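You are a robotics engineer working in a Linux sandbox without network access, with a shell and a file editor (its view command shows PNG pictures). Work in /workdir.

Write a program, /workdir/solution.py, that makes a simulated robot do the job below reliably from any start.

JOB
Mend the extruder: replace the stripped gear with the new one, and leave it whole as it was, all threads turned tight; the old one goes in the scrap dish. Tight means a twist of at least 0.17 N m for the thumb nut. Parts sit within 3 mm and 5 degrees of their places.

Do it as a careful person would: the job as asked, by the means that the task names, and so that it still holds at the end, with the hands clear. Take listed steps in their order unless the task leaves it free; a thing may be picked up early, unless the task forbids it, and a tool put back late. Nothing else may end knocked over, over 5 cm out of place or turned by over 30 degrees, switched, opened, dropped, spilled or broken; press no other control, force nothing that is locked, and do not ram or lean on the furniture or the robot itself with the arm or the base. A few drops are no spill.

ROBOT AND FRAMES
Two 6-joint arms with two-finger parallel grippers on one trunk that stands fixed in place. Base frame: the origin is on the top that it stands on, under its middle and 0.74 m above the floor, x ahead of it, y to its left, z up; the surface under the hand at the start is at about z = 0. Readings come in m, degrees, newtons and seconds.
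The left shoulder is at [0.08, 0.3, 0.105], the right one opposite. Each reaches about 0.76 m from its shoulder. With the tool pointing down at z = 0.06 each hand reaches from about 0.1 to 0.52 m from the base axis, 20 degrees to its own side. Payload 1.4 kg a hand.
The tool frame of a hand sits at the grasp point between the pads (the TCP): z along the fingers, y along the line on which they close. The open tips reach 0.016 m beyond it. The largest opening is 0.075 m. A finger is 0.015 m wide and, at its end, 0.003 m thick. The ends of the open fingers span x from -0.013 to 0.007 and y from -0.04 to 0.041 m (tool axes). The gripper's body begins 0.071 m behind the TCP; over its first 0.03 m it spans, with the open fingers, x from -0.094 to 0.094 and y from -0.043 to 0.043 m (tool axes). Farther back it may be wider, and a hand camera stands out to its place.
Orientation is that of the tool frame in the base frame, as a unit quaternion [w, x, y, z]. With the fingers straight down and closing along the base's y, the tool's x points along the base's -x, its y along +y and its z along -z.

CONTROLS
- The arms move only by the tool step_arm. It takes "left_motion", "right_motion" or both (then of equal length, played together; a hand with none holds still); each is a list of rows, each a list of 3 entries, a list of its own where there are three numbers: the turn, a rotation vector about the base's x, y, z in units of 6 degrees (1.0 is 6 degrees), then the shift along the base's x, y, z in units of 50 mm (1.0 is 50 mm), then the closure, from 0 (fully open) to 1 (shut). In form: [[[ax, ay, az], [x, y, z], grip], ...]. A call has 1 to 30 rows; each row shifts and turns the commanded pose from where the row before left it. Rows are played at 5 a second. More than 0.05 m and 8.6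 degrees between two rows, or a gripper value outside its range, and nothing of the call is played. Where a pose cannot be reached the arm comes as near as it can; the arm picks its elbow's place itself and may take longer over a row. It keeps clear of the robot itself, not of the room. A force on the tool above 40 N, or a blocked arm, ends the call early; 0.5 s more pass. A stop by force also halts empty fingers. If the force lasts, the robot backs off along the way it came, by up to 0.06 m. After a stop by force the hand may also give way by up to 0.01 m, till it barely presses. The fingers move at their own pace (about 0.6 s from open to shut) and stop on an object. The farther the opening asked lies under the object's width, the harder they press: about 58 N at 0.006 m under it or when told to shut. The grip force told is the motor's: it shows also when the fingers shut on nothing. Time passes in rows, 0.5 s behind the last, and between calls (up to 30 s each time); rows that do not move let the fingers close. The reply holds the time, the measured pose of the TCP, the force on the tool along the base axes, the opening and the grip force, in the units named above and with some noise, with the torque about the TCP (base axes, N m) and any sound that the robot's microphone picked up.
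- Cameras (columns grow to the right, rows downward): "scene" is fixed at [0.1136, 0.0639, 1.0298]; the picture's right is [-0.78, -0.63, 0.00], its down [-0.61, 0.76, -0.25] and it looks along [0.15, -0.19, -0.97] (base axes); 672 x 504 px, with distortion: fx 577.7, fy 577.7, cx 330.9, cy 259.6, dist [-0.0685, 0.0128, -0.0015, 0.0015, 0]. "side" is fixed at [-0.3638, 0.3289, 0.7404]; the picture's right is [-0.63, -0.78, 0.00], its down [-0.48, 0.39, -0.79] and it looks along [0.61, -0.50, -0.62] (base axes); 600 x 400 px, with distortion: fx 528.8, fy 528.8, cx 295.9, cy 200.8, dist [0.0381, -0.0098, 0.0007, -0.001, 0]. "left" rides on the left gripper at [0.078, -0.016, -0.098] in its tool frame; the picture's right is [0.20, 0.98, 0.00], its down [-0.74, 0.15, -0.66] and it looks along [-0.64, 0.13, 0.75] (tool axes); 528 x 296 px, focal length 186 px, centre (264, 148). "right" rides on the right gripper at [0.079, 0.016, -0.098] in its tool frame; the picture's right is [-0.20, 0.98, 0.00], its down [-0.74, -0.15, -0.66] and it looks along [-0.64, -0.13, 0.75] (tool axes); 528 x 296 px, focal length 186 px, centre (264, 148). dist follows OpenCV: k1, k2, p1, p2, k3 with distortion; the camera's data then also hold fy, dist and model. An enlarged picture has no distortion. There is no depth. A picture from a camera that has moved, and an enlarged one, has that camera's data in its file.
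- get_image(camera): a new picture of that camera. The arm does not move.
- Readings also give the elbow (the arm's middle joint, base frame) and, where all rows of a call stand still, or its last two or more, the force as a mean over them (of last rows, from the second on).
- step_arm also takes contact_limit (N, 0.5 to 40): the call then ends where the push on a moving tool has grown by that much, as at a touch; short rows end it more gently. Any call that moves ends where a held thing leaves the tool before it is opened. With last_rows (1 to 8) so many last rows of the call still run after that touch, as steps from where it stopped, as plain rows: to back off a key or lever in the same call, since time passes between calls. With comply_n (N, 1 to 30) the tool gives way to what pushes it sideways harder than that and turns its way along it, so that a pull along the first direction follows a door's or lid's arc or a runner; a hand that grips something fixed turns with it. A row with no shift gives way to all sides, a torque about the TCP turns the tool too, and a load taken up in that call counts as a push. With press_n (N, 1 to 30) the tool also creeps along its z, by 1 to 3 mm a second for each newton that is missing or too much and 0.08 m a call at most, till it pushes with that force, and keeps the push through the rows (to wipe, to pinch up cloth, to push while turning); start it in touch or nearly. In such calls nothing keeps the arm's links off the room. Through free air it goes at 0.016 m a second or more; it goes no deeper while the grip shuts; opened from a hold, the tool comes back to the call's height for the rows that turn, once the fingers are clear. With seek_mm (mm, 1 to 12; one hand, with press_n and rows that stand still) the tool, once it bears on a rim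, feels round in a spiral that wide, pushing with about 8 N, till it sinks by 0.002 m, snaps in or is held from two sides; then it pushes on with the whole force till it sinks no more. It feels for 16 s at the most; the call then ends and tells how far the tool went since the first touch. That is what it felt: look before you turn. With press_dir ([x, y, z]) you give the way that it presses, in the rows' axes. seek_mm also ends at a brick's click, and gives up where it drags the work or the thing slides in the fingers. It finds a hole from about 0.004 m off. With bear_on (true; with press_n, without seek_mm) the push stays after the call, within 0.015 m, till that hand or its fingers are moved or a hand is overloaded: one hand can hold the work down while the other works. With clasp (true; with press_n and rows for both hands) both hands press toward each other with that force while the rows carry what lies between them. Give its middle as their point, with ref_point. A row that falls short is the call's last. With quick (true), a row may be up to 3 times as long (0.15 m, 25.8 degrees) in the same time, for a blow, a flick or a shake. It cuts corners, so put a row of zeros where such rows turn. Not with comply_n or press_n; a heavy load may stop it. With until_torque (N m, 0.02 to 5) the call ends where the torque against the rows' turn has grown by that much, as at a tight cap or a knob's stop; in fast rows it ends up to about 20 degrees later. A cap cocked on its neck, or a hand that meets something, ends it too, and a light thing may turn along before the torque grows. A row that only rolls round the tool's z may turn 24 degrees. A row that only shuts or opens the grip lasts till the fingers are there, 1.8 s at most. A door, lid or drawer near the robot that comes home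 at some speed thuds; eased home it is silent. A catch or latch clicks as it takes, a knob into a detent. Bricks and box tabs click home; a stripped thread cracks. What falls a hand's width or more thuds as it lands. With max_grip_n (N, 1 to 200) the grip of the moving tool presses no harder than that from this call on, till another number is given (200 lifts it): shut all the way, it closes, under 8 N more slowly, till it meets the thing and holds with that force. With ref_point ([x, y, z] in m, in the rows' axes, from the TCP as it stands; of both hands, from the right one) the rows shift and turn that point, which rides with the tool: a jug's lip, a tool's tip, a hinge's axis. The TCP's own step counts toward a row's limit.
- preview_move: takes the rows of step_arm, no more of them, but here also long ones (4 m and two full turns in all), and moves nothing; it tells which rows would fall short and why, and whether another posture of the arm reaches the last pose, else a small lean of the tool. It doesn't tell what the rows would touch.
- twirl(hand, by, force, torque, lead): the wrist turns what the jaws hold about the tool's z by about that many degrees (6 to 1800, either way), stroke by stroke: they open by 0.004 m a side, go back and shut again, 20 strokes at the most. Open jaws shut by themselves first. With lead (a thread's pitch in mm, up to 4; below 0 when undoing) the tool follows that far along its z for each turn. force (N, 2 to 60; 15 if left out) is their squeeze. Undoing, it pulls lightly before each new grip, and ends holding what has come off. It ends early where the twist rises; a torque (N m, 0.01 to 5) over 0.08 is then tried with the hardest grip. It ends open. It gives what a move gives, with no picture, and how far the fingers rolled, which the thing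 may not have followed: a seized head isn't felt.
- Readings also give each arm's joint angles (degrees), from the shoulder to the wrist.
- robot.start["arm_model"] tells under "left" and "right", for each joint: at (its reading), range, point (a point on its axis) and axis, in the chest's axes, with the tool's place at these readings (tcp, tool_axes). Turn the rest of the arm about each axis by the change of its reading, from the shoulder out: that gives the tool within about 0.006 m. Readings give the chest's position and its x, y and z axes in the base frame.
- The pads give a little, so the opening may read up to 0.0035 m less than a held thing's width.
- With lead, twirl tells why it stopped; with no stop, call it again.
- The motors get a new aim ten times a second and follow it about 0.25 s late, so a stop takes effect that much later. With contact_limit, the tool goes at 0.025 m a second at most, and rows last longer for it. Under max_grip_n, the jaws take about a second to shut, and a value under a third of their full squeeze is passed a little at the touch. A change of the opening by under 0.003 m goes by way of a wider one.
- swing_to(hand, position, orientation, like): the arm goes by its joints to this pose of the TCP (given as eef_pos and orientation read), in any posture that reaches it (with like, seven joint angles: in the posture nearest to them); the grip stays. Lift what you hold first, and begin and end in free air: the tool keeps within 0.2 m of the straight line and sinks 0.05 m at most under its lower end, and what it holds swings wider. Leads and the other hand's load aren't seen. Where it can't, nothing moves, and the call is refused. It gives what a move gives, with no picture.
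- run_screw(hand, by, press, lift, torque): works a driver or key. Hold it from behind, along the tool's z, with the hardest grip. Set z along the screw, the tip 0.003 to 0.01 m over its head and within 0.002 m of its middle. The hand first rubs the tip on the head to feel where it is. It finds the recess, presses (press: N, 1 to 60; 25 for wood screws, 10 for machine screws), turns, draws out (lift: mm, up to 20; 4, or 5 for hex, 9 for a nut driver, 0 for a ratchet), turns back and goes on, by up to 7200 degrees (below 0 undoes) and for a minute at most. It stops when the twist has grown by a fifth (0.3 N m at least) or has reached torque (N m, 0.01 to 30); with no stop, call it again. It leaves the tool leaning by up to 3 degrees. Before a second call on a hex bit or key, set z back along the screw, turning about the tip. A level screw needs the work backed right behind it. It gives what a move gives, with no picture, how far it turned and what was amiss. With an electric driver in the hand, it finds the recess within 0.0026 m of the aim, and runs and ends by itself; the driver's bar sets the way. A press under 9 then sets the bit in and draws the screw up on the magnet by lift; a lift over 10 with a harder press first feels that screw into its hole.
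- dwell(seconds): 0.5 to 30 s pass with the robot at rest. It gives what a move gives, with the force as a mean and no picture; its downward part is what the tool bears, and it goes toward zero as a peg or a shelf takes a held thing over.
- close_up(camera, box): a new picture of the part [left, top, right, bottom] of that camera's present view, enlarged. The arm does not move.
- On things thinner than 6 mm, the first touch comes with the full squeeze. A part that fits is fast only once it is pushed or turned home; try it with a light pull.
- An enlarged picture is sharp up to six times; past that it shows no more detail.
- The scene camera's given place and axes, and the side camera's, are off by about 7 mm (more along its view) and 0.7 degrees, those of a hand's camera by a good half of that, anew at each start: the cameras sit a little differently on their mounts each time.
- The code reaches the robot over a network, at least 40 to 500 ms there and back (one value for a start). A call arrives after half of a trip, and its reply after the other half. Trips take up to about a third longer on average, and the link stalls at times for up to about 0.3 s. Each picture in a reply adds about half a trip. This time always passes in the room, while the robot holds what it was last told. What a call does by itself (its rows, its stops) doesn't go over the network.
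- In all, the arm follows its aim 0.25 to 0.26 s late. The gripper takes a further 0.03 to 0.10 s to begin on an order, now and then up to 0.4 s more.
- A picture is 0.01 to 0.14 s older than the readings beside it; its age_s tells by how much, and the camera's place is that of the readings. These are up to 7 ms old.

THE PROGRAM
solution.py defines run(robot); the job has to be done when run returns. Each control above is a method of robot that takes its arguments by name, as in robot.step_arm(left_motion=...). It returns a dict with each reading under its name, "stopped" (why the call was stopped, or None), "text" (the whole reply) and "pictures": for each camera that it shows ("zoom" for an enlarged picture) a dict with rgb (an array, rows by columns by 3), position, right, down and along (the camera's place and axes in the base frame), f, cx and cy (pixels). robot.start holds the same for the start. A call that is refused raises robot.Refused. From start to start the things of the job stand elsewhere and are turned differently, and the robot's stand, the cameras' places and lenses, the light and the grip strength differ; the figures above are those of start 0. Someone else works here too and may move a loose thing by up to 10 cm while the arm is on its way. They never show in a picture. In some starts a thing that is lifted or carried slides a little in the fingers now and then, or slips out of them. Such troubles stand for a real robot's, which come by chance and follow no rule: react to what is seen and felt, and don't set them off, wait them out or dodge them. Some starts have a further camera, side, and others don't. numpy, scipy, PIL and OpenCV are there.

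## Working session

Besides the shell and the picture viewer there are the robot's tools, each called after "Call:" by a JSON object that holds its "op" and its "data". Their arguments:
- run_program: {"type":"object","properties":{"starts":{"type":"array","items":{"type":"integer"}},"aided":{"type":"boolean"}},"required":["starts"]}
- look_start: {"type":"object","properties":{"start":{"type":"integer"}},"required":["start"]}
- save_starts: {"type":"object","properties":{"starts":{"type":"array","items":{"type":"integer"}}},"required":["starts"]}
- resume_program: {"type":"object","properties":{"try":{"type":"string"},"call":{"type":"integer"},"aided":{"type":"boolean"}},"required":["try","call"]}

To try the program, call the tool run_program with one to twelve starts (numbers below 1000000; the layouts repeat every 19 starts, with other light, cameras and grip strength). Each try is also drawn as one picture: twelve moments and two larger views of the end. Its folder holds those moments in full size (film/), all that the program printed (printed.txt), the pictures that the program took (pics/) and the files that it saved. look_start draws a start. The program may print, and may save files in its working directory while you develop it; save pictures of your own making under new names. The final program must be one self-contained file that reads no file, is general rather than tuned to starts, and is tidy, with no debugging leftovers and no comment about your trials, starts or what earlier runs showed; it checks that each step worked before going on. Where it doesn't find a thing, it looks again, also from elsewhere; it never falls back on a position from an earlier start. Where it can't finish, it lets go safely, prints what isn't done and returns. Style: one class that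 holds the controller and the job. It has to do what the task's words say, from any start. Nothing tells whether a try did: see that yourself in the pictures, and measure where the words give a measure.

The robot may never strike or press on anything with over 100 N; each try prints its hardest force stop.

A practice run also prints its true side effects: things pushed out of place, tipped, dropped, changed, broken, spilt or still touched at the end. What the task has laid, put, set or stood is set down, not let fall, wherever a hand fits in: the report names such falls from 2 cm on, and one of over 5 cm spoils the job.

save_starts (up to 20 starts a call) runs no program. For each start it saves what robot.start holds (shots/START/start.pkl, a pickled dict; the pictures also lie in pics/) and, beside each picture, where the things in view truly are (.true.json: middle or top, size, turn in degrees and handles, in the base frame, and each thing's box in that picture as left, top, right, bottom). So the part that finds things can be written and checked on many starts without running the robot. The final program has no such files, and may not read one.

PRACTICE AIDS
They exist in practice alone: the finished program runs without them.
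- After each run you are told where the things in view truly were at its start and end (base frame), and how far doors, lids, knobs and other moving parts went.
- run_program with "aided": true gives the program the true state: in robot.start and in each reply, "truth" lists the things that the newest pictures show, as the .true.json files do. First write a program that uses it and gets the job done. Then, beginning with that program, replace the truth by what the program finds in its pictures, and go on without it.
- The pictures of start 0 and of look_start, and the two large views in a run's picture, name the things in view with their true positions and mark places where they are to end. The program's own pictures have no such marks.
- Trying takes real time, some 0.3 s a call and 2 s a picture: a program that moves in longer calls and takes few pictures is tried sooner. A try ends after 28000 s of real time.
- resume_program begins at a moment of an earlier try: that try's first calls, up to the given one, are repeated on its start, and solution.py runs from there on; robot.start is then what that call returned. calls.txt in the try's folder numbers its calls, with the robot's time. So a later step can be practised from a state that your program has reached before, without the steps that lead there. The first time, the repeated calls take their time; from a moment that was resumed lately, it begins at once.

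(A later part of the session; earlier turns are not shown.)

View /tmp/m1.png

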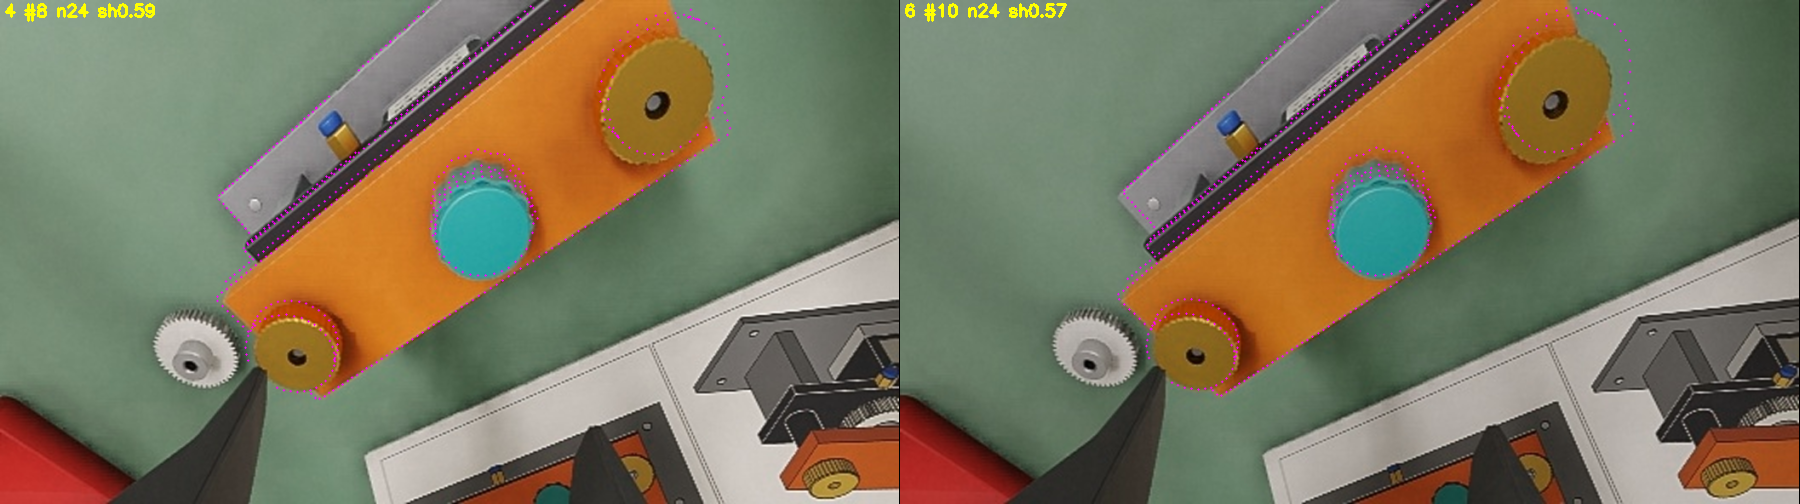

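```bash
cd /workdir/dev; wc -l src/*.py; cat src/10_head.py src/20_arm.py
```

```text
  402 src/10_head.py
  251 src/20_arm.py
  114 src/30_fit.py
  188 src/40_see.py
  206 src/45_find.py
  266 src/50_plan.py
  283 src/60_handle.py
  184 src/70_job.py
    2 src/90_run.py
 1896 total
"""Replace the stripped gear of the extruder and build it up again.

The arms' readings are some millimetres and degrees off, so every fine move is
guided by the hand camera: the outlines of known shapes are fitted to its
pictures, and each fit of the extruder also corrects a model of that arm.
Lengths are in metres, poses are 4 x 4 matrices, and the world frame is the one
in which the scene camera sees the table.
"""
from collections import namedtuple
from contextlib import suppress
from functools import lru_cache
from types import SimpleNamespace

import cv2
import numpy as np
from scipy.spatial import ConvexHull
from scipy.spatial.transform import Rotation

# An upright box (half sizes a, b) or cylinder (radius a, b None) from z0 to z1, perhaps with
# some teeth of some depth. Solids without `edges` only hide what lies behind them.
Solid = namedtuple("Solid", "x y a b z0 z1 edges teeth depth", defaults=(True, 0, 0))

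# A kind of part: its shape standing on z = 0; the height of the grasp point over its foot, and its
# width there; how far over its seat it meets its pin, and how far at most once it has slid home;
# the tilts at which it may come to rest after a fall; and, if its heading matters, the headings
# at which it can be gripped.
Kind = namedtuple("Kind", "solids grip width pin home rests rolls")
COVER = Kind([Solid(0, 0, 0.068, 0.022, 0, 0.010)], 0.0177, 0.044, 0.025, 0.0015, (), (0, 180))
NUT = Kind([Solid(0, 0, 0.01256, None, 0.0049, 0.0134), Solid(0, 0, 0.0065, None, 0, 0.0049)],
           0.021, 0.025, 0.011, 0.0078, (39, 90, 180), ())
KNOB = Kind([Solid(0, 0, 0.013, None, 0.0002, 0.0138, teeth=12, depth=0.00077),
             Solid(0, 0, 0.01164, None, 0.0136, 0.0171)], 0.018, 0.025, 0.013, 0.0018, (90, 180), range(0, 360, 10))
GEAR = Kind([Solid(0, 0, 0.0192, None, 0.0006, 0.0095, teeth=46, depth=0.0018),
             Solid(0, 0, 0.00795, None, 0.0095, 0.0198), Solid(0, 0, 0.00274, None, 0.0194, 0.0195)],
            0.027, 0.0155, 0.021, 0.0018, (90, 136, 180), ())

STUD_X, SHAFT_X, AXLE_X = 0.056, -0.009, 0.015
# Each part's kind, its colour, and its seat in the extruder's frame as x and z.
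PARTS = {
    "feed knob": (KNOB, "teal", SHAFT_X, 0.094),
    "first thumb nut": (NUT, "warm", -STUD_X, 0.092),
    "second thumb nut": (NUT, "warm", STUD_X, 0.092),
    "cover": (COVER, "warm", 0.0, 0.082),
    "stripped gear": (GEAR, "warm", AXLE_X, 0.059),
    "new gear": (GEAR, "white", AXLE_X, 0.059),
}
# The extruder's foot, deck, motor, legs, fittings, pinion, shaft and studs.
FRAME = [
    Solid(0, 0, 0.085, 0.035, 0.0039, 0.004),
    Solid(0, 0, 0.0677, 0.022, 0.0507, 0.0557),
    Solid(SHAFT_X, 0, 0.021, 0.021, 0.010, 0.050, False),
    *(Solid(x, 0, 0.005, 0.022, 0.004, 0.050, False) for x in (-0.054, 0.054)),
    Solid(0.012, 0, 0.005, 0.037, 0.042, 0.052, False),
    Solid(SHAFT_X, 0, 0.0075, None, 0.058, 0.067, False),
    Solid(SHAFT_X, 0, 0.0024, None, 0.069, 0.1068),
    *(Solid(x, 0, 0.0024, None, 0.082, 0.1025) for x in (-STUD_X, STUD_X)),
]
# What lies under the cover: its two posts, and the gear's axle and washer.
INSIDE = [
    *(Solid(x, 0, 0.0078, None, 0.0565, 0.0817) for x in (-STUD_X, STUD_X)),
    Solid(AXLE_X, 0, 0.0023, None, 0.059, 0.0785),
    Solid(AXLE_X, 0, 0.007, None, 0.0585, 0.059),
]
DISH, DISH_FLOOR = Solid(0, 0, 0.055, 0.045, 0, 0.025), 0.004
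DISH_WALLS = [*(Solid(x, 0, 0.002, 0.045, 0, 0.025) for x in (-0.053, 0.053)),
              *(Solid(0, y, 0.055, 0.002, 0, 0.025) for y in (-0.043, 0.043))]
# The leaflet's easel from the side, as y and z of its foot, top and back, and half its width.
EASEL, EASEL_HALF = np.array([(-0.0965, 0), (0.06, 0.265), (0.0965, 0)]), 0.21
# Its sheet, and the sheet's pose on it.
SHEET, SHEET_MIDDLE, SHEET_SLOPE = Solid(0, 0, EASEL_HALF, 0.154, -0.0002, 0), (0, *EASEL[:2].mean(0)), 59.4
TABLE_GREEN = np.array([0.39, 0.52, 0.42], np.float32)

# The studs' pitch, the length of thread that a nut runs down, and how far a gear keeps off its axle
# while it passes the top of the shaft.
PITCH, THREAD, SIDESTEP = 0.0008, 0.0043, 0.007
# How far behind its middle the cover is gripped, so that the camera sees past its end to the extruder.
BEHIND = 0.014
# How far over its seat a part may seem to be, by the camera, and still count as down.
SEATED = 0.0026
# The twist to which a nut is turned and the least that is accepted, both with room for the
# wrist's friction over the 0.17 N m that make it tight.
TIGHT, TIGHT_ENOUGH = 0.40, 0.29

# Sections of a finger in tool axes: z, least x, greatest x, thickness.
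FINGER = [(0.016, -0.005, 0.0065, 0.003), (-0.006, -0.026, 0.007, 0.008), (-0.032, -0.053, 0.008, 0.021),
          (-0.048, -0.092, 0.008, 0.042), (-0.068, -0.092, 0.008, 0.042)]
FINGERTIP, PAD = np.array([0.0058, 0, 0.0155]), np.array([0, 0, 0.01])
# The carriage, wrist, camera stalk and camera as boxes: least x, greatest x, half width, two z.
HAND = [(-0.095, 0.008, 0.05, -0.052, -0.105), (-0.08, -0.012, 0.034, -0.105, -0.22),
        (-0.012, 0.064, 0.018, -0.106, -0.128), (0.064, 0.096, 0.03, -0.086, -0.125)]
FULL_OPENING = 0.075
# How far the fingers can lean back and forward before the hand comes too near the table.
LEANS = -32, 43
JOINTS = [0, 1, 3, 4, 5, 6]
# The play in each joint, and all that is unknown of an arm at first (see make_arm).
PLAY = np.radians([0.2, 0.12, 0.12, 0.25, 0.3, 0.3])
FIRST_DOUBT = np.diag(np.r_[np.radians([1.5, 1.2, 1.2, 2.5, 2.5, 3.0]), 0.012, 0.012,
                            [0.001] * 3, np.radians([0.4] * 3), PLAY] ** 2)
DOWN = np.diag([-1.0, 1.0, -1.0])


class Trouble(Exception):
    """A step did not work."""


class Blocked(Trouble):
    """A move was stopped."""


class Unseen(Trouble):
    """A held part is not made out."""


def turn(vector):
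    return Rotation.from_rotvec(vector).as_matrix()


def turn_vector(matrix):
    return Rotation.from_matrix(matrix).as_rotvec()


def about_z(degrees):
    return turn([0, 0, np.radians(degrees)])


def about_y(degrees):
    return turn([0, np.radians(degrees), 0])


def pose(rotation=None, position=(0, 0, 0)):
    result = np.eye(4)
    result[:3, 3] = position
    if rotation is not None:
        result[:3, :3] = rotation
    return result


def shift(x=0.0, y=0.0, z=0.0):
    return pose(None, (x, y, z))


def inverse(t):
    return pose(t[:3, :3].T, -t[:3, :3].T @ t[:3, 3])


def apply(t, points):
    return np.asarray(points) @ t[:3, :3].T + t[:3, 3]


def small_pose(step):
    """The pose for a shift step[:3] and a turn step[3:]."""
    return pose(turn(step[3:]), step[:3])


def pose_step(t):
    return np.r_[t[:3, 3], turn_vector(t[:3, :3])]


def difference(goal, now):
    """Shift and turn, in the outer frame's axes, that lead from one pose to another."""
    return np.r_[goal[:3, 3] - now[:3, 3], turn_vector(goal[:3, :3] @ now[:3, :3].T)]


def heading(t):
    return np.degrees(np.arctan2(-t[0, 1], t[1, 1]))


def tilt(t):
    return np.degrees(np.arccos(min(1.0, abs(t[2, 2]))))


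def pointing_down(position, yaw, lean=0):
    """A tool's pose with the fingers down, or leaning forward from there by some degrees."""
    return pose(about_z(yaw) @ about_y(-lean) @ DOWN, position)


def turned(degrees):
    return pose(about_z(degrees))


def spread(position, degrees):
    """A 6 x 6 covariance of a pose from its standard deviations."""
    return np.diag(np.r_[np.broadcast_to(position, 3), np.radians(np.broadcast_to(degrees, 3))] ** 2)


def rates_of(function, count):
    """How a pose that depends on some numbers moves, in its own frame, with each of them."""
    here = inverse(function(np.zeros(count)))
    return np.transpose([pose_step(here @ function(1e-5 * unit)) / 1e-5 for unit in np.eye(count)])


def moved_about(point, step, t):
    """A pose after a shift and a turn about a point, in the outer frame's axes."""
    return shift(*point) @ small_pose(step) @ shift(*-point) @ t


def doubt_about(point, doubt, t, kind):
    """The doubt of a part's pose in its own frame, from that of its motion about a point.
    Where its teeth stand is in doubt as well."""
    slope, teeth = rates_of(lambda step: moved_about(point, step, t), 6), kind.solids[0].teeth
    return slope @ doubt @ slope.T + spread(0, [0, 0, 150 / teeth if teeth else 0])


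def swung(in_hand, degrees):
    """A part's pose in the hand after it has swung between the pads."""
    return moved_about(PAD, np.radians([0, 0, 0, 0, degrees, 0]), in_hand)


def excess_lean(in_hand):
    """By how much more than they can the fingers would have to lean to stand a part upright."""
    lean = np.degrees(np.arctan2(-in_hand[0, 2], -in_hand[2, 2]))
    return lean - np.clip(lean, *LEANS)


def righted(in_hand):
    return swung(in_hand, -excess_lean(in_hand))


def girth(part):
    """How wide a part is where it is gripped; one that has fallen is gripped by its rim."""
    rim = part.solids[0]
    return 2 * rim.a - rim.depth if part.fell else part.kind.width


def placed(solids, x, z, edges=True):
    return [s._replace(x=s.x + x, z0=s.z0 + z, z1=s.z1 + z, edges=s.edges and edges) for s in solids]


def corners(solid):
    if solid.b is None:
        angles = np.arange(12) * np.pi / 6
        ring = solid.a * np.c_[np.cos(angles), np.sin(angles)]
    else:
        ring = np.array([[-1, -1], [1, -1], [1, 1], [-1, 1]]) * [solid.a, solid.b]
    return np.array([(solid.x + x, solid.y + y, z) for z in (solid.z0, solid.z1) for x, y in ring])


def points_of(solids):
    return np.vstack([corners(solid) for solid in solids])


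def skin(first, second, spacing=0.01):
    """Points on the surface of the body between two level rectangles (z, x0, x1, y0, y1)."""
    ends = np.array([first, second])
    sizes = np.ptp(ends[:, 0]), (ends[:, 2] - ends[:, 1]).max(), (ends[:, 4] - ends[:, 3]).max()
    grid = np.stack(np.meshgrid(*(np.linspace(0, 1, int(size / spacing) + 2) for size in sizes)), -1).reshape(-1, 3)
    w, u, v = grid[((grid == 0) | (grid == 1)).any(1)].T
    z, x0, x1, y0, y1 = (ends[0] + w[:, None] * (ends[1] - ends[0])).T
    return np.c_[x0 + u * (x1 - x0), y0 + v * (y1 - y0), z]


def solid_skin(solid):
    sides = -solid.a, solid.a, -(solid.b or solid.a), solid.b or solid.a
    points = skin((solid.z0, *sides), (solid.z1, *sides), 0.008)
    if solid.b is None:
        points[:, :2] *= solid.a / np.maximum(np.hypot(*points[:, :2].T), solid.a)[:, None]
    return points


def faces(points):
    """The planes that bound the convex hull of some points."""
    return np.unique(ConvexHull(points).equations.round(7), axis=0)


@lru_cache(maxsize=256)
def solid_faces(solid):
    return faces(corners(solid))


def gaps(bodies, points):
    """How far each point lies, at least, from the nearest of some convex bodies."""
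    planes = np.vstack(bodies)
    firsts = np.cumsum([0, *map(len, bodies[:-1])])
    return np.maximum.reduceat(points @ planes[:, :3].T + planes[:, 3], firsts, axis=1).min(1)


def hidden(planes, eye, points, grow):
    """Which points a convex body, grown a little, hides from the eye."""
    rays = points - eye
    rate = rays @ planes[:, :3].T
    room = grow - planes[:, 3] - planes[:, :3] @ eye
    cross = room / np.where(np.abs(rate) < 1e-9, 1e-9, rate)
    enter = np.where(rate < -1e-9, cross, 0).max(1)
    leave = np.where(rate < -1e-9, 1, cross).min(1)
    return (enter < leave) & (enter < 1 - 3 * grow / np.linalg.norm(rays, axis=1))


def tooth_outline(solid, eye, spacing):
    """Rows of point and tangent along the wavy rims of a toothed cylinder."""
    count = 4 * solid.teeth * max(1, round(np.pi * solid.a / solid.teeth / spacing / 2))
    angles = np.arange(count) * 2 * np.pi / count
    outward = np.c_[np.cos(angles), np.sin(angles), 0 * angles]
    sunk = solid.depth * (1 - np.cos(solid.teeth * angles)) / 2
    slant = solid.depth * solid.teeth * np.sin(solid.teeth * angles) / 2 / solid.a
    tangents = (np.cross((0, 0, 1), outward) - slant[:, None] * outward) / np.hypot(1, slant)[:, None]
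    rim = (solid.a - sunk)[:, None] * outward + (solid.x, solid.y, 0)
    facing = (((eye - rim) * outward).sum(1) > 0) & (np.abs(slant) < 1) & (sunk < 0.0015)
    return np.vstack([np.c_[rim + (0, 0, z), tangents][facing | seen]
                      for z, seen in ((solid.z1, eye[2] > solid.z1), (solid.z0, eye[2] < solid.z0))])


def outline(solid, eye, spacing):
    """Rows of point and tangent along the edges that face the eye."""
    if solid.teeth:
        return tooth_outline(solid, eye, spacing)
    if solid.b is None:
        angles = np.linspace(0, 2 * np.pi, max(12, int(2 * np.pi * solid.a / spacing)), endpoint=False)
        normals = np.c_[np.cos(angles), np.sin(angles)]
        rim = solid.a * normals
    else:
        sides = []
        for normal, depth, half in (((1, 0), solid.a, solid.b), ((0, 1), solid.b, solid.a),
                                    ((-1, 0), solid.a, solid.b), ((0, -1), solid.b, solid.a)):
            for along in np.arange(spacing / 2 - half, half, spacing):
                sides.append((*normal, depth * normal[0] - along * normal[1], depth * normal[1] + along * normal[0]))
        normals, rim = np.hsplit(np.array(sides), 2)
    rim = rim + (solid.x, solid.y)
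    facing = ((eye[:2] - rim) * normals).sum(1) > 0
    zero = np.zeros(len(rim))
    rows = [np.c_[rim, zero + z, -normals[:, 1], normals[:, 0], zero][facing | seen]
            for z, seen in ((solid.z1, eye[2] > solid.z1), (solid.z0, eye[2] < solid.z0))]
    if solid.b is None:
        for i in np.flatnonzero(facing != np.roll(facing, 1)):
            normal = normals[i] + normals[i - 1]
            normal /= np.linalg.norm(normal)
            rows += [[(*((solid.x, solid.y) + solid.a * normal), z, 0, 0, 1)]
                     for z in np.arange(solid.z0 + spacing / 2, solid.z1, spacing)]
    return np.vstack(rows)


def camera_pose(picture):
    axes = np.c_[picture["right"], picture["down"], picture["along"]]
    return pose(Rotation.from_matrix(axes).as_matrix(), picture["position"])


def pixels(picture, points):
    """Where points, given in the camera's frame, show in a picture."""
    depth = np.maximum(points[..., 2:], 1e-3)
    return points[..., :2] / depth * picture["f"] + (picture["cx"] - 0.5, picture["cy"] - 0.5)


def sample(image, places):
    places = places.astype(np.float32)
    return cv2.remap(image, places[..., 0], places[..., 1], cv2.INTER_LINEAR, borderMode=cv2.BORDER_REPLICATE)


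def in_picture(picture, places, margin=2):
    rows, columns = picture["rgb"].shape[:2]
    return ((places >= margin) & (places < (columns - 1 - margin, rows - 1 - margin))).all(-1)


def colour_gains(picture):
    """What undoes a camera's colour cast. The greenest of all that is pale in a wide view is the table."""
    image = cv2.GaussianBlur(picture["rgb"].astype(np.float32) / 255, (0, 0), 2).reshape(-1, 3)
< truncated lines 366-380 >
...hue < 165) & (strength > 0.15) & (strength < 0.5) & (light > 0.12),
        "white": (strength < 0.15) & (light > 0.42),
        "red": ((hue < 10) | (hue > 335)) & (strength > 0.4) & (light > 0.12),
        "warm": (hue >= 10) & (hue < 85) & (strength > 0.38) & (light > 0.1),
        "teal": (hue > 165) & (hue < 210) & (strength > 0.45) & (light > 0.1),
    }
    return {name: mask.astype(np.float32) for name, mask in masks.items()}


def pattern(solid, hollow=0.0):
    """Points that show a solid's colour in a picture, and points just around it."""
    def ring(grown):
        if solid.b is None:
            rim = corners(solid._replace(a=solid.a + grown))[:12, :2]
        else:
            a, b = solid.a + grown, solid.b + grown
            rim = np.array([(u * a, v * b) for u in np.linspace(-1, 1, 7) for v in np.linspace(-1, 1, 5)
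                            if 1 in (abs(u), abs(v))])
        return np.c_[rim, np.full(len(rim), (solid.z0 + solid.z1) / 2)]

    depth = (solid.b or solid.a) - hollow
    return np.vstack([ring(-0.002), ring(-0.6 * depth)]), np.vstack([ring(0.004), ring(0.009)])


def easel_pattern():
    """Points on the leaflet's sheet, and points just past its foot and sides."""
    def sheet(across, up):
        return [(u * EASEL_HALF, *(EASEL[0] + v * (EASEL[1] - EASEL[0]))) for u in across for v in up]

    across = np.linspace(-0.97, 0.97, 9)
    return (np.array(sheet(across, (0.02, 0.1, 0.3, 0.6, 0.9))),
            np.array(sheet(across, (-0.02, -0.07)) + sheet((-1.12, -1.04, 1.04, 1.12), (0.05, 0.15, 0.3))))


class ExtruderRepair:
    """The controller for both arms and the job itself."""

    def __init__(self, robot):
        self.robot = robot
        self.state = robot.start
        self.gains = {name: colour_gains(picture) for name, picture in robot.start["pictures"].items()}
        self.random = np.random.default_rng(0)
        self.arms = [self.make_arm(name) for name in ("left", "right")]
        self.finger_skin = np.vstack([skin((*a[:3], 0, a[3]), (*b[:3], 0, b[3])) for a, b in zip(FINGER, FINGER[1:])])
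        self.hand_skin = np.vstack([skin((z0, x0, x1, -y, y), (z1, x0, x1, -y, y), 0.012)
                                    for x0, x1, y, z0, z1 in HAND])
        # A part is mounted (`raised` over its seat), held (`in_hand`), lying (`pose`) or else lost.
        # One that `fell` has not been seen upright since.
        self.parts = [SimpleNamespace(name=name, kind=kind, colour=colour, seat=shift(x, 0, z), raised=0.0,
                                      mounted=name != "new gear", in_hand=None, pose=None, heading=0.0,
                                      lean=0, fell=False, solids=kind.solids,
                                      pattern=pattern(kind.solids[0], 0.008 if kind is GEAR else 0))
                      for name, (kind, colour, x, z) in PARTS.items()]
        self.knob, *self.nuts, self.cover, self.old_gear, self.new_gear = self.parts
        self.dish = SimpleNamespace(name="scrap dish", kind=None, colour="red", pose=None, heading=0.0,
                                    solids=DISH_WALLS, pattern=pattern(DISH))
        self.extruder = self.easel = self.overview = self.bare = self.kept_free = self.worker = None

    # The arms' models

    def make_arm(self, name):
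        """An arm's chain of joints and what is known of its errors: joint offsets (6),
        place of its foot (2), seat of its hand (6) and play in the joints (6)."""
        model = self.state["arm_model"][name]
        chest = np.array(self.state["chest position"])
        axes = np.array(model["axis"])[JOINTS]
        arm = SimpleNamespace(
            name=name,
            zero=np.radians(model["at"])[JOINTS],
            limits=np.radians(model["range"])[JOINTS],
            points=np.array(model["point"])[JOINTS] + chest,
            axes=axes / np.linalg.norm(axes, axis=1, keepdims=True),
            tool=pose(Rotation.from_matrix(np.transpose(model["tool_axes"])).as_matrix(), model["tcp"] + chest),
            errors=np.zeros(20), doubt=FIRST_DOUBT, lens=self.state["pictures"][name],
            opening=FULL_OPENING, free_push=0.0, calibrated=False, resting=False, holds=None)
        arm.angles = arm.aim = arm.zero
        arm.nominal_mount = inverse(self.reading(arm)) @ camera_pose(arm.lens)
        arm.mount = arm.nominal_mount
        arm.rest = self.near_foot(arm, 15 * np.sign(arm.points[0, 1]), 0.16)
        return arm

    @staticmethod
    def near_foot(arm, bearing, height, roll=0, radius=0.21):
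        """A pose of the tool in some direction from an arm's foot, and by default close to it."""
        return pointing_down(np.r_[arm.points[0, :2], height] + about_z(bearing) @ [radius, 0, 0], bearing + roll)

    @staticmethod
    def chain(arm, angles):
        """The tool's pose at these joint angles, and its Jacobian."""
        link, axes, points = np.eye(4), [], []
        for axis, point, angle in zip(arm.axes, arm.points, angles - arm.zero):
            axes.append(link[:3, :3] @ axis)
            points.append(apply(link, point))
            rotation = cv2.Rodrigues(axis * angle)[0]
            link = link @ pose(rotation, point - rotation @ point)
        tool = link @ arm.tool
        return tool, np.vstack([np.cross(axes, tool[:3, 3] - points).T, np.transpose(axes)])

    def reading(self, arm):
        w, x, y, z = self.state[arm.name + "_orientation"]
        return pose(Rotation.from_quat([x, y, z, w]).as_matrix(), self.state[arm.name + "_eef_pos"])

    def tool_at(self, arm, angles, errors=None):
        """Where the tool truly is when the joints read these angles."""
        e = arm.errors if errors is None else errors
        return shift(*e[6:8]) @ self.chain(arm, angles + e[:6] + e[14:])[0] @ small_pose(e[8:14])

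    def tool(self, arm):
        return self.tool_at(arm, arm.angles)

    def joints_for(self, arm, goal, margin=1.5):
        """Joint readings that bring the tool truly to a pose, or None if it is out of reach."""
        e = arm.errors
        goal = shift(*-e[6:8]) @ goal @ inverse(small_pose(e[8:14]))
        forward = -goal[:3, 0]
        outward = goal[:3, 3] + 0.044 * forward - 0.17 * goal[:3, 2] - arm.points[0]
        bearing = np.arctan2(outward[1], outward[0])
        roll = (np.arctan2(forward[1], forward[0]) - bearing + np.pi) % (2 * np.pi) - np.pi
        angles = np.array([bearing * arm.axes[0, 2], 0.2, 1.6, 1.3, np.pi / 2, roll * np.sign(arm.axes[5, 2])])
        for _ in range(20):
            now, jacobian = self.chain(arm, angles)
            miss = difference(goal, now)
            if np.abs(miss).max() < 1e-5:
                angles = angles - e[:6] - e[14:]
                room = np.minimum(angles - arm.limits[:, 0], arm.limits[:, 1] - angles)
                return angles if room.min() > np.radians(margin) and angles[2] > np.radians(20) else None
            step = np.linalg.solve(jacobian.T @ jacobian + 1e-6 * np.eye(6), jacobian.T @ miss)
            angles = angles + step * min(1.0, 0.5 / np.abs(step).max())
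        return None

    def leaning(self, arm, goal, most=36):
        """A pose, leaned outward as little as it takes to reach it, or None."""
        outward = goal[:3, 3] - arm.points[0]
        axis = np.array([outward[1], -outward[0], 0]) / np.hypot(*outward[:2])
        for lean in range(0, most + 1, 4):
            leaned = pose(turn(axis * np.radians(lean)) @ goal[:3, :3], goal[:3, 3])
            if self.joints_for(arm, leaned, margin=3) is not None:
                return leaned
        return None

    @staticmethod
    def bearing(arm, position):
        """The direction in which a position lies from an arm's foot."""
        return np.degrees(np.arctan2(*(position[:2] - arm.points[0, :2])[::-1]))

    def other(self, arm):
        return self.arms[arm is self.arms[0]]

    def width(self, arm):
        return self.state[arm.name + "_width"]

    def push(self, arm):
        """The upward force on the tool, beyond what it last read in free air."""
        return self.state.get(arm.name + "_mean force", self.state[arm.name + "_wrist_force"])[2] - arm.free_push

    def twist(self, arm):
        return self.state[arm.name + "_ft_torque"][2]

    def note(self, arm, angles, reading):
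        """Take in an arm's joint readings, sharpened by the reading of its tool. What was
        known of the play in a joint fades as that joint moves."""
        now, jacobian = self.chain(arm, angles)
        weighted = jacobian.T * [100, 100, 100, 1, 1, 1]
        angles = angles + np.linalg.solve(weighted @ jacobian + np.eye(6), weighted @ difference(reading, now))
        travel = np.degrees(np.abs(angles - arm.angles))
        kept = np.r_[np.ones(14), np.exp(-np.maximum(travel - 0.05, 0))]
        arm.errors *= kept
        arm.doubt = arm.doubt * np.outer(kept, kept) + np.diag(
            np.r_[np.radians(0.015) ** 2 * travel, np.zeros(8), PLAY ** 2 * (1 - kept[14:] ** 2)])
        arm.angles = angles

    # Moving

    def play(self, arm, steps, rest=0, **options):
        """Play rows, each a shift and a turn in the base's axes, then some rows at rest.
        Returns whether a torque limit or a search ended them; any other stop is a trouble."""
        grip = float(np.clip(1 - arm.opening / FULL_OPENING, 0, 1))
        rows = [[(np.degrees(step[3:]) / 6).tolist(), (step[:3] / 0.05).tolist(), grip]
                for step in [*steps, *np.zeros((rest, 6))]]
        arm.resting = False
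        for first in range(0, len(rows), 30):
            self.state = self.robot.step_arm(**{arm.name + "_motion": rows[first:first + 30]}, **options)
            for each in self.arms:
                self.note(each, np.radians(self.state[each.name + "_joint angles"])[JOINTS], self.reading(each))
            stopped = self.state["stopped"]
            if stopped:
                arm.aim = arm.angles
            part = arm.holds
            if part:
                part.heading = heading(self.tool(arm) @ part.in_hand)
                if self.width(arm) < part.kind.width / 2:
                    arm.holds, part.fell = None, bool(part.kind.rests)
                    raise Trouble(f"the {part.name} slipped out of the fingers")
            if stopped and ("seek_mm" in options or "until_torque" in options and "torque" in stopped):
                return True
            if stopped:
                raise Blocked(f"the {arm.name} hand was {stopped}")
        return False

    def follow(self, arm, way, pace=0.025, roll=0.13, rest=2, touching=False, grip_first=False, **options):
        """Move smoothly through joint readings, by at most `pace` and `roll` a row.

        `arm.aim` is where the soft joints would rest if nothing held the tool: while it
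        is `touching`, the tool presses the harder the farther it stays from there.
        """
        way = np.array([arm.aim, *way])
        poses = [self.chain(arm, angles)[0] for angles in way]
        legs = [difference(b, a) for a, b in zip(poses, poses[1:])]
        turns = [max(np.linalg.norm(leg[3:]), np.abs(change).max()) for leg, change in zip(legs, np.diff(way, axis=0))]
        rows = np.r_[0, np.cumsum([max(np.linalg.norm(leg[:3]) / pace, angle / roll, 1e-6)
                                   for leg, angle in zip(legs, turns)])]
        share = np.linspace(0, 1, int(np.ceil(rows[-1] * 1.2)) + 1)
        share = np.r_[[0] * grip_first, 0.6 * share + 0.4 * share ** 2 * (3 - 2 * share)]
        poses = [self.chain(arm, np.array([np.interp(at, rows, joint) for joint in way.T]))[0]
                 for at in share * rows[-1]]
        steps = [difference(b, a).round(7) for a, b in zip(poses, poses[1:])]
        if max(np.linalg.norm(step[3:]) for step in steps) > 0.148:
            options["quick"] = True
        stopped = self.play(arm, steps, rest, **options)
        arm.aim = way[-1] if touching and not stopped else arm.angles
        return stopped

    def aim(self, arm):
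        return self.tool_at(arm, arm.aim)

    def move(self, arm, goal, **options):
        """Move the tool in a straight line to a pose."""
        now = self.aim(arm)
        step = difference(goal, now)
        count = int(max(np.linalg.norm(step[:3]) / 0.015, np.linalg.norm(step[3:]) / 0.15)) + 1
        way = [self.joints_for(arm, pose(turn(step[3:] * k) @ now[:3, :3], now[:3, 3] + step[:3] * k), 0.5)
               for k in np.arange(1, count + 1) / count]
        if way[-1] is None:
            raise Trouble(f"the {arm.name} hand does not reach {goal[:3, 3].round(3)}")
        return self.follow(arm, [angles for angles in way if angles is not None], **options)

    def miss(self, arm, goal, within, square):
        """What is left of the way to a pose, without the turns that are too slight to
        matter, or None if the tool is there."""
        miss = difference(goal, self.tool(arm))
        tilted, twisted = np.linalg.norm(miss[3:5]) > 0.02, abs(miss[5]) > square
        if tilted or twisted or np.linalg.norm(miss[:2]) > within or abs(miss[2]) > max(within, 0.0015):
            return miss * [1, 1, 1, tilted, tilted, twisted]
        return None

    def settle(self, arm, goal, within, square=0.03):
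        """Move to a pose in free air, and correct what the joints' friction leaves over."""
        for _ in range(7):
            miss = self.miss(arm, goal, within, square)
            if miss is None:
                return
            if np.linalg.norm(miss[:3]) > 0.005 or np.linalg.norm(miss[3:]) > 0.05:
                self.move(arm, goal, pace=0.012)
            else:
                self.play(arm, [0.7 * miss], rest=2)
                arm.aim = arm.angles
            if self.push(arm) > 12:
                raise Trouble(f"the {arm.name} hand has met something")
        if np.linalg.norm(difference(goal, self.tool(arm))[:3]) > within + 0.003:
            raise Trouble(f"the {arm.name} hand does not get to {goal[:3, 3].round(3)}")

    def set_opening(self, arm, opening, rest=1):
        arm.opening = opening
        self.play(arm, [], rest)

    def lower(self, arm, depth, force=5.0, step=0.002):
        """Go down in short steps until the tool bears on something. Returns whether it does."""
        for _ in range(int(np.ceil(depth / step))):
            if self.push(arm) > force:
                break
            self.move(arm, shift(z=-step) @ self.aim(arm), touching=True)
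        return self.push(arm) > force

    def relax(self, arm):
        """Stop pressing, and stay in place."""
        self.follow(arm, [arm.angles], touching=True)

    def raised(self, arm, tool, height):
        """A pose straight over another, leaned if the reach ends there."""
        goal = shift(z=height) @ tool
        leaned = None if self.joints_for(arm, goal, 0.5) is not None else self.leaning(arm, goal)
        return goal if leaned is None else leaned

    def rise(self, arm, height):
        self.move(arm, self.raised(arm, self.tool(arm), height), pace=0.01)
```

```bash
cd /workdir/dev; cat src/30_fit.py src/40_see.py
```

```text
    # Fitting outlines to pictures

    @staticmethod
    def visible_edges(picture, solids, seen_as, screens):
        """Visible edge points of a shape: in its frame, in the picture, their normals
        there, and how they move in the picture with the shape's pose."""
        eye = inverse(seen_as)[:3, 3]
        spacing = float(np.clip(4 * np.linalg.norm(eye) / picture["f"], 0.0006, 0.002))
        bodies = [solid_faces(solid) for solid in solids]
        rows = []
        for i, solid in enumerate(solids):
            if solid.edges:
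                part = outline(solid, eye, spacing)
                for j, body in enumerate(bodies):
                    if j != i:
                        part = part[~hidden(body, eye, part[:, :3], 0.0005)]
                rows.append(part)
        rows = np.vstack(rows)
        for screen in screens:
            rows = rows[~hidden(screen, np.zeros(3), apply(seen_as, rows[:, :3]), 0.0007)]
        rows = rows[in_picture(picture, pixels(picture, apply(seen_as, rows[:, :3])))]
        points = rows[:, :3]

        def moved(by):
            return (pixels(picture, apply(seen_as, points + 1e-5 * by)) - places) / 1e-5

        places = pixels(picture, apply(seen_as, points))
        tangents = moved(rows[:, 3:])
        normals = tangents[:, ::-1] * (1, -1) / (np.linalg.norm(tangents, axis=1, keepdims=True) + 1e-9)
        rates = np.stack([moved(axis) for axis in np.eye(3)]
                         + [moved(np.cross(axis, points)) for axis in np.eye(3)], -1)
        return places, normals, rates

    @staticmethod
    def nearest_edges(image, places, normals, reach):
        """Distance along each normal to the likeliest edge, and how clear that edge is."""
        steps = np.arange(-reach - 2, reach + 2.01, 0.5)
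        line = places[:, None] + steps[:, None] * normals[:, None]
        sideways = normals[:, None, ::-1] * (1, -1)
        profile = sum(sample(image, line + k * sideways) for k in (-1.5, 0, 1.5)) / 3
        change = np.linalg.norm(profile[:, 4:] - profile[:, :-4], axis=2)
        before, here, after = change[:, :-2], change[:, 1:-1], change[:, 2:]
        steps = steps[3:-3]
        score = ((here >= before) & (here > after)) * np.sqrt(np.minimum(here, 60)) * np.exp(-(steps / reach) ** 2)
        best = np.arange(len(places)), score.argmax(1)
        bend = np.minimum(before[best] - 2 * here[best] + after[best], -1e-6)
        distance = steps[best[1]] + np.clip(0.25 * (before[best] - after[best]) / bend, -0.5, 0.5)
        return distance, np.clip((here[best] - 4) / 16, 0, 1) * (score[best] > 0)

    def likely_steps(self, image, places, normals, rates, doubt):
        """Search the poses that the doubt allows for those whose outline lies on edges."""
        pick = np.linspace(0, len(places) - 1, min(len(places), 200)).astype(int)
        places, normals, rates = places[pick], normals[pick], rates[pick]
        gx, gy = (cv2.Sobel(image, cv2.CV_32F, *d) / 8 for d in ((1, 0), (0, 1)))
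        tensor = np.dstack([(gx * gx).sum(2), (gx * gy).sum(2), (gy * gy).sum(2)])
        tensor /= (tensor[..., :1] + tensor[..., 2:]) + 40
        weights = np.c_[normals[:, 0] ** 2 - 0.3, 2 * normals[:, 0] * normals[:, 1], normals[:, 1] ** 2 - 0.3]
        root = np.linalg.cholesky(doubt)
        extent = np.sqrt(((rates @ root) ** 2).sum((1, 2)).mean())
        draws, width = np.zeros((1, 6)), 1.2
        while True:
            blur = max(1.0, extent * width / 6)
            field = cv2.GaussianBlur(tensor, (0, 0), blur)
            draws = draws[self.random.integers(len(draws), size=1500)] + self.random.normal(0, width, (1500, 6))
            where = places + np.einsum("pik,nk->npi", rates @ root, draws)
            score = (sample(field, where) * weights).sum(2).mean(1) * np.exp(-0.004 * (draws ** 2).sum(1))
            draws = draws[np.argsort(-score)[:60]]
            if blur == 1.0:
                return draws[[0, 15, 40]] @ root.T
            width *= 0.5

    def refine(self, picture, image, solids, seen_as, step, doubt, screens):
        """Draw a shape's outline onto the edges near it, beginning a step away from `seen_as`."""
        unit, prior = max(1.0, picture["f"] / 600), np.linalg.inv(doubt)
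        for reach in (5, 4, 3, 2, 2):
            places, normals, rates = self.visible_edges(picture, solids, seen_as @ small_pose(step), screens)
            if len(places) < 20:
                return SimpleNamespace(share=0.0, merit=-np.inf)
            distance, clarity = self.nearest_edges(image, places, normals, reach * unit)
            slope = np.einsum("pi,pik->pk", normals, rates)
            change = np.zeros(6)
            for _ in range(5):
                miss = (distance - slope @ change) / unit
                weight = clarity / (1 + (miss / (0.3 * reach)) ** 2) ** 2 / unit ** 2
                information = slope.T @ (slope * weight[:, None])
                change = np.linalg.solve(information + prior, slope.T @ (weight * distance) - prior @ step)
            step = step + change
        return SimpleNamespace(
            pose=seen_as @ small_pose(step), information=information, count=len(places),
            share=np.mean((np.abs(miss) < 1.2) & (clarity > 0.15)),
            merit=np.mean(np.minimum(1, 2 * clarity) / (1 + miss ** 2)) - 0.002 * step @ prior @ step)

    def fit(self, picture, solids, seen_as, doubt, screens=()):
        """Fit a shape to a picture, starting from its pose `seen_as` in the camera's frame.

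        Returns the better pose, the information that the picture holds on it, and the
        share of the outline that lies on edges.
        """
        image = cv2.GaussianBlur(picture["rgb"].astype(np.float32), (0, 0), 0.8)
        best = SimpleNamespace(share=0.0, merit=-np.inf)
        places, normals, rates = self.visible_edges(picture, solids, seen_as, screens)
        if len(places) < 20:
            return best
        for _ in range(2):
            for step in [np.zeros(6), *self.likely_steps(image, places, normals, rates, doubt)]:
                best = max(best, self.refine(picture, image, solids, seen_as, step, doubt, screens),
                           key=lambda found: found.merit)
            if best.share > 0.85:
                break
        if best.share and solids[0].teeth:
            tooth = 360 / solids[0].teeth
            best.pose = best.pose @ turned(-tooth * round(heading(inverse(seen_as) @ best.pose) / tooth))
        return best

    # Seeing with a hand camera

    def camera(self, arm, errors=None):
        return self.tool_at(arm, arm.angles, errors) @ arm.mount

    def hand_picture(self, arm, points=None, margin=0.01):
        """A picture from a hand, enlarged around some points if they are given."""
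        whole = arm.lens
        size = np.array(whole["rgb"].shape[1::-1])
        middle, zoom = size / 2, 1.0
        if points is not None:
            seen = apply(inverse(self.camera(arm)), points)
            places = pixels(whole, seen)
            pad = margin * whole["f"] / max(np.median(seen[:, 2]), 0.05)
            low, high = np.clip(places.min(0) - pad, 0, size), np.clip(places.max(0) + pad, 0, size)
            zoom = float(np.clip((size / np.maximum(high - low, 1)).min(), 1, 6))
            middle = np.clip((low + high) / 2, size / zoom / 2, size - size / zoom / 2)
        box = np.r_[middle - size / zoom / 2, middle + size / zoom / 2].round().astype(int).tolist()
        picture = self.robot.close_up(camera=arm.name, box=box)["pictures"]["zoom"]
        self.note(arm, arm.angles, camera_pose(picture) @ inverse(arm.nominal_mount))
        return dict(picture, pose=self.camera(arm), gains=self.gains[arm.name])

    def screens(self, arm, held=True):
        """The fingers, and what they hold, as bodies in the camera's frame."""
        half = self.width(arm) / 2
        bodies = [[(x, side * (half + out), z) for z, low, high, thick in FINGER[k:k + 2]
                   for x in (low, high) for out in (0, thick)] for side in (1, -1) for k in range(len(FINGER) - 1)]
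        if held and arm.holds:
            bodies += [apply(arm.holds.in_hand, corners(solid)) for solid in arm.holds.solids]
        return [faces(apply(inverse(arm.mount), body)) for body in bodies]

    def find_fingertips(self, arm):
        """Correct the camera's place on the hand by where the open fingertips show."""
        picture = self.hand_picture(arm, apply(self.tool(arm), FINGERTIP + [[0, -0.04, 0], [0, 0.04, 0]]), 0.015)
        ys, zs = np.arange(-0.058, 0.058, 1e-4), np.arange(0.038, -0.012, -1e-4)
        plane = np.stack(np.broadcast_arrays(FINGERTIP[0], ys[None], zs[:, None]), -1)
        image = sample(cv2.GaussianBlur(picture["rgb"].astype(np.float32), (0, 0), 0.8),
                       pixels(picture, apply(inverse(arm.nominal_mount), plane)))
        colour = 2 * image[..., 1] - (image[..., 0] + image[..., 2]) / 2
        tips = []
        for side in (ys < 0, ys > 0):
            half = colour[:, side]
            finger, table = np.percentile(half[-60:], 12), np.median(half[:250])
            count, labels, stats, _ = cv2.connectedComponentsWithStats((half < (finger + table) / 2).astype(np.uint8))
            if table - finger < 20 or count < 2:
                return False
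            blob = labels == 1 + stats[1:, cv2.CC_STAT_AREA].argmax()
            top = np.argmax(blob.sum(1) >= 12)
            end = blob[top + 10:top + 20]
            if not (0 < top < len(zs) - 40 and 20 < end.sum(1).mean() < 50):
                return False
            tips.append((FINGERTIP[0], ys[side][end.any(0)].mean(), zs[top]))
        tips, eye = np.array(tips), arm.nominal_mount[:3, 3]
        offset = FINGERTIP - eye - (tips.mean(0) - eye) * (FULL_OPENING + 0.0033) / (tips[1, 1] - tips[0, 1])
        if abs(tips[1, 2] - tips[0, 2]) > 0.003 or np.linalg.norm(offset) > 0.025:
            return False
        arm.mount = shift(*offset) @ arm.nominal_mount
        return True

    def extruder_shape(self, without=None):
        """The extruder's solids as it stands now; `without` a part, that one shows no edges."""
        solids = FRAME + placed(INSIDE, 0, 0, not self.cover.mounted)
        for part in self.parts:
            if part.mounted:
                shows = part is not without and part.kind is not GEAR
                solids += placed(part.solids, part.seat[0, 3], part.seat[2, 3] + part.raised, shows)
        return solids

    def where(self, part):
        return self.extruder @ shift(z=part.raised) @ part.seat if part.mounted else part.pose

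    def sight(self, arm, picture, solids, where, loose, convinces):
        """Fit a shape whose pose is known to within `loose`, and correct the arm's model by it.
        Returns the shape's pose, or None unless the fit convinces."""
        def seen_with(errors):
            return inverse(self.camera(arm, errors)) @ where

        errors, before = arm.errors, seen_with(arm.errors)
        slope = rates_of(lambda change: seen_with(errors + change), 20)
        doubt = slope @ arm.doubt @ slope.T + loose
        found = self.fit(picture, solids, before, doubt, self.screens(arm))
        if not convinces(found):
            return None
        gain = arm.doubt @ slope.T @ np.linalg.inv(doubt)
        for _ in range(2):
            step = pose_step(inverse(seen_with(arm.errors)) @ found.pose)
            arm.errors = errors + gain @ (step + slope @ (arm.errors - errors))
        left = np.linalg.inv(np.linalg.inv(doubt) + found.information / 4)
        arm.doubt = arm.doubt - gain @ (doubt - left) @ gain.T
        return self.camera(arm) @ found.pose

    @staticmethod
    def shows(picture, part, found):
        """Whether a fit is that of a part: by its outline alone, or else with the help of its colour."""
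        if not 0.5 < found.share < 0.8:
            return found.share > 0.5
        places = pixels(picture, apply(found.pose, part.pattern[0]))
        return sample(colours(picture)[part.colour], places[None]).mean() > 0.3

    def sight_extruder(self, arm, without=None):
        """Correct an arm's model by a picture of the extruder, unless a held part hides it."""
        solids = self.extruder_shape(without)
        for more_doubt in (0, 0.02, 0.2):
            arm.doubt = arm.doubt + more_doubt * FIRST_DOUBT
            picture = self.hand_picture(arm, apply(self.extruder, points_of(solids)), 0.004 if arm.calibrated else 0.02)
            seen_as = inverse(picture["pose"]) @ self.extruder
            if arm.holds and len(self.visible_edges(picture, solids, seen_as, self.screens(arm))[0]) < 40:
                return
            if self.sight(arm, picture, solids, self.extruder, spread(0.0001, 0.05),
                          lambda found: found.share > 0.62) is not None:
                return
        raise Trouble(f"the {arm.name} camera does not make out the extruder")

    def sight_lying(self, arm, part):
        """Measure where a part lies. If it is not about there, it counts as lost."""
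        before = part.pose
        picture = self.hand_picture(arm, apply(before, points_of(part.solids)), 0.012)
        loose = doubt_about(before[:3, 3], spread([0.004, 0.004, 0.0005], [0.3, 0.3, 3]), before, part.kind)
        seen = self.sight(arm, picture, part.solids, before, loose, lambda found: self.shows(picture, part, found))
        if seen is None:
            part.pose = None
            raise Trouble(f"the {part.name} is not where it was")
        part.heading = heading(seen)
        part.pose = pose(about_z(part.heading - heading(before)) @ before[:3, :3], seen[:3, 3])
        if part.kind is COVER:
            # The hole for the shaft tells the cover's ends apart.
            spots = [[(x + dx, dy, 0.010) for dx in (-0.001, 0.001) for dy in (-0.001, 0.001)]
                     for x in (SHAFT_X, -SHAFT_X, 0)]
            places = pixels(picture, apply(inverse(self.camera(arm)) @ seen, spots))
            hole, mirrored, plain = sample(picture["rgb"].astype(np.float32), places).mean(1)
            if np.linalg.norm(mirrored - plain) > 2 * np.linalg.norm(hole - plain) + 10:
                self.note_lying(part, part.heading + 180, seen[:3, 3])
                raise Trouble("the cover lies the other way round")

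    def sight_fallen(self, arm, part):
        """See which way up a part lies that has fallen."""
        shape = points_of(part.solids)
        middle = apply(part.pose, shape).mean(0)
        picture = self.hand_picture(arm, middle[None], 0.036)
        best, lean, where = -np.inf, None, None
        for rest in (0, *part.kind.rests):
            for yaw in part.heading + np.arange(0, 360, 30 if rest % 180 else 360):
                guess = pose(about_z(yaw) @ about_y(rest))
                points = apply(guess, shape)
                guess[:3, 3] = *(middle - points.mean(0))[:2], self.floor_at(middle) - points[:, 2].min()
                doubt = doubt_about(middle, spread([0.005, 0.005, 0.002], [1, 1, 12]), guess, part.kind)
                found = self.fit(picture, part.solids, inverse(picture["pose"]) @ guess, doubt, self.screens(arm))
                if self.shows(picture, part, found) and found.count * (found.merit - 0.4) > best:
                    best, lean, where = found.count * (found.merit - 0.4), rest, picture["pose"] @ found.pose
        if where is None:
            part.pose = None
            raise Trouble(f"the {part.name} is not made out where it fell")
        part.fell, part.heading = lean != 0, heading(where)
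        part.pose = pose(about_z(part.heading) @ about_y(lean), where[:3, 3])

    def sight_held(self, arm):
        """Measure how the hand holds its part, which may have slid and swung between the pads."""
        part, fits = arm.holds, []
        points = apply(self.tool(arm) @ part.in_hand, points_of(part.solids))
        for scale, swings in ((1, [0]), (3, [0, -20, 20, -40, 40])):
            picture = self.hand_picture(arm, points, 0.006 * scale)
            loose = spread([0.002 * scale, 0.0004, 0.002 * scale], [0.4, 2.5 * scale, 0.4])
            for guess in (swung(part.in_hand, swing) for swing in swings):
                fits.append(self.fit(picture, part.solids, inverse(arm.mount) @ guess,
                                     doubt_about(PAD, loose, guess, part.kind), self.screens(arm, held=False)))
            best = max(fits, key=lambda found: found.merit)
            if best.share > 0.75:
                break
        if best.share < 0.55:
            raise Unseen(f"the {part.name} is not made out in the hand")
        part.in_hand = arm.mount @ best.pose

    def sight_mounted(self, arm, part):
        """Measure how far over its seat a part sits. Returns whether it is upright on its pin."""
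        self.sight_extruder(arm, without=part)
        where = self.where(part)
        picture = self.hand_picture(arm, apply(where, points_of(part.solids)), 0.008)
        rest = [solid for solid in self.extruder_shape(part) if solid.edges]
        screens = self.screens(arm) + [faces(apply(inverse(picture["pose"]) @ self.extruder, corners(solid)))
                                       for solid in rest]
        doubt = doubt_about(where[:3, 3], spread([0.0005, 0.0005, 0.003], [1.5, 1.5, 0.3]), where, part.kind)
        found = self.fit(picture, part.solids, inverse(picture["pose"]) @ where, doubt, screens)
        if not self.shows(picture, part, found):
            return False
        off = inverse(self.extruder @ part.seat) @ picture["pose"] @ found.pose
        part.raised = off[2, 3]
        return np.hypot(*off[:2, 3]) < 0.0025 and tilt(off) < 4
```

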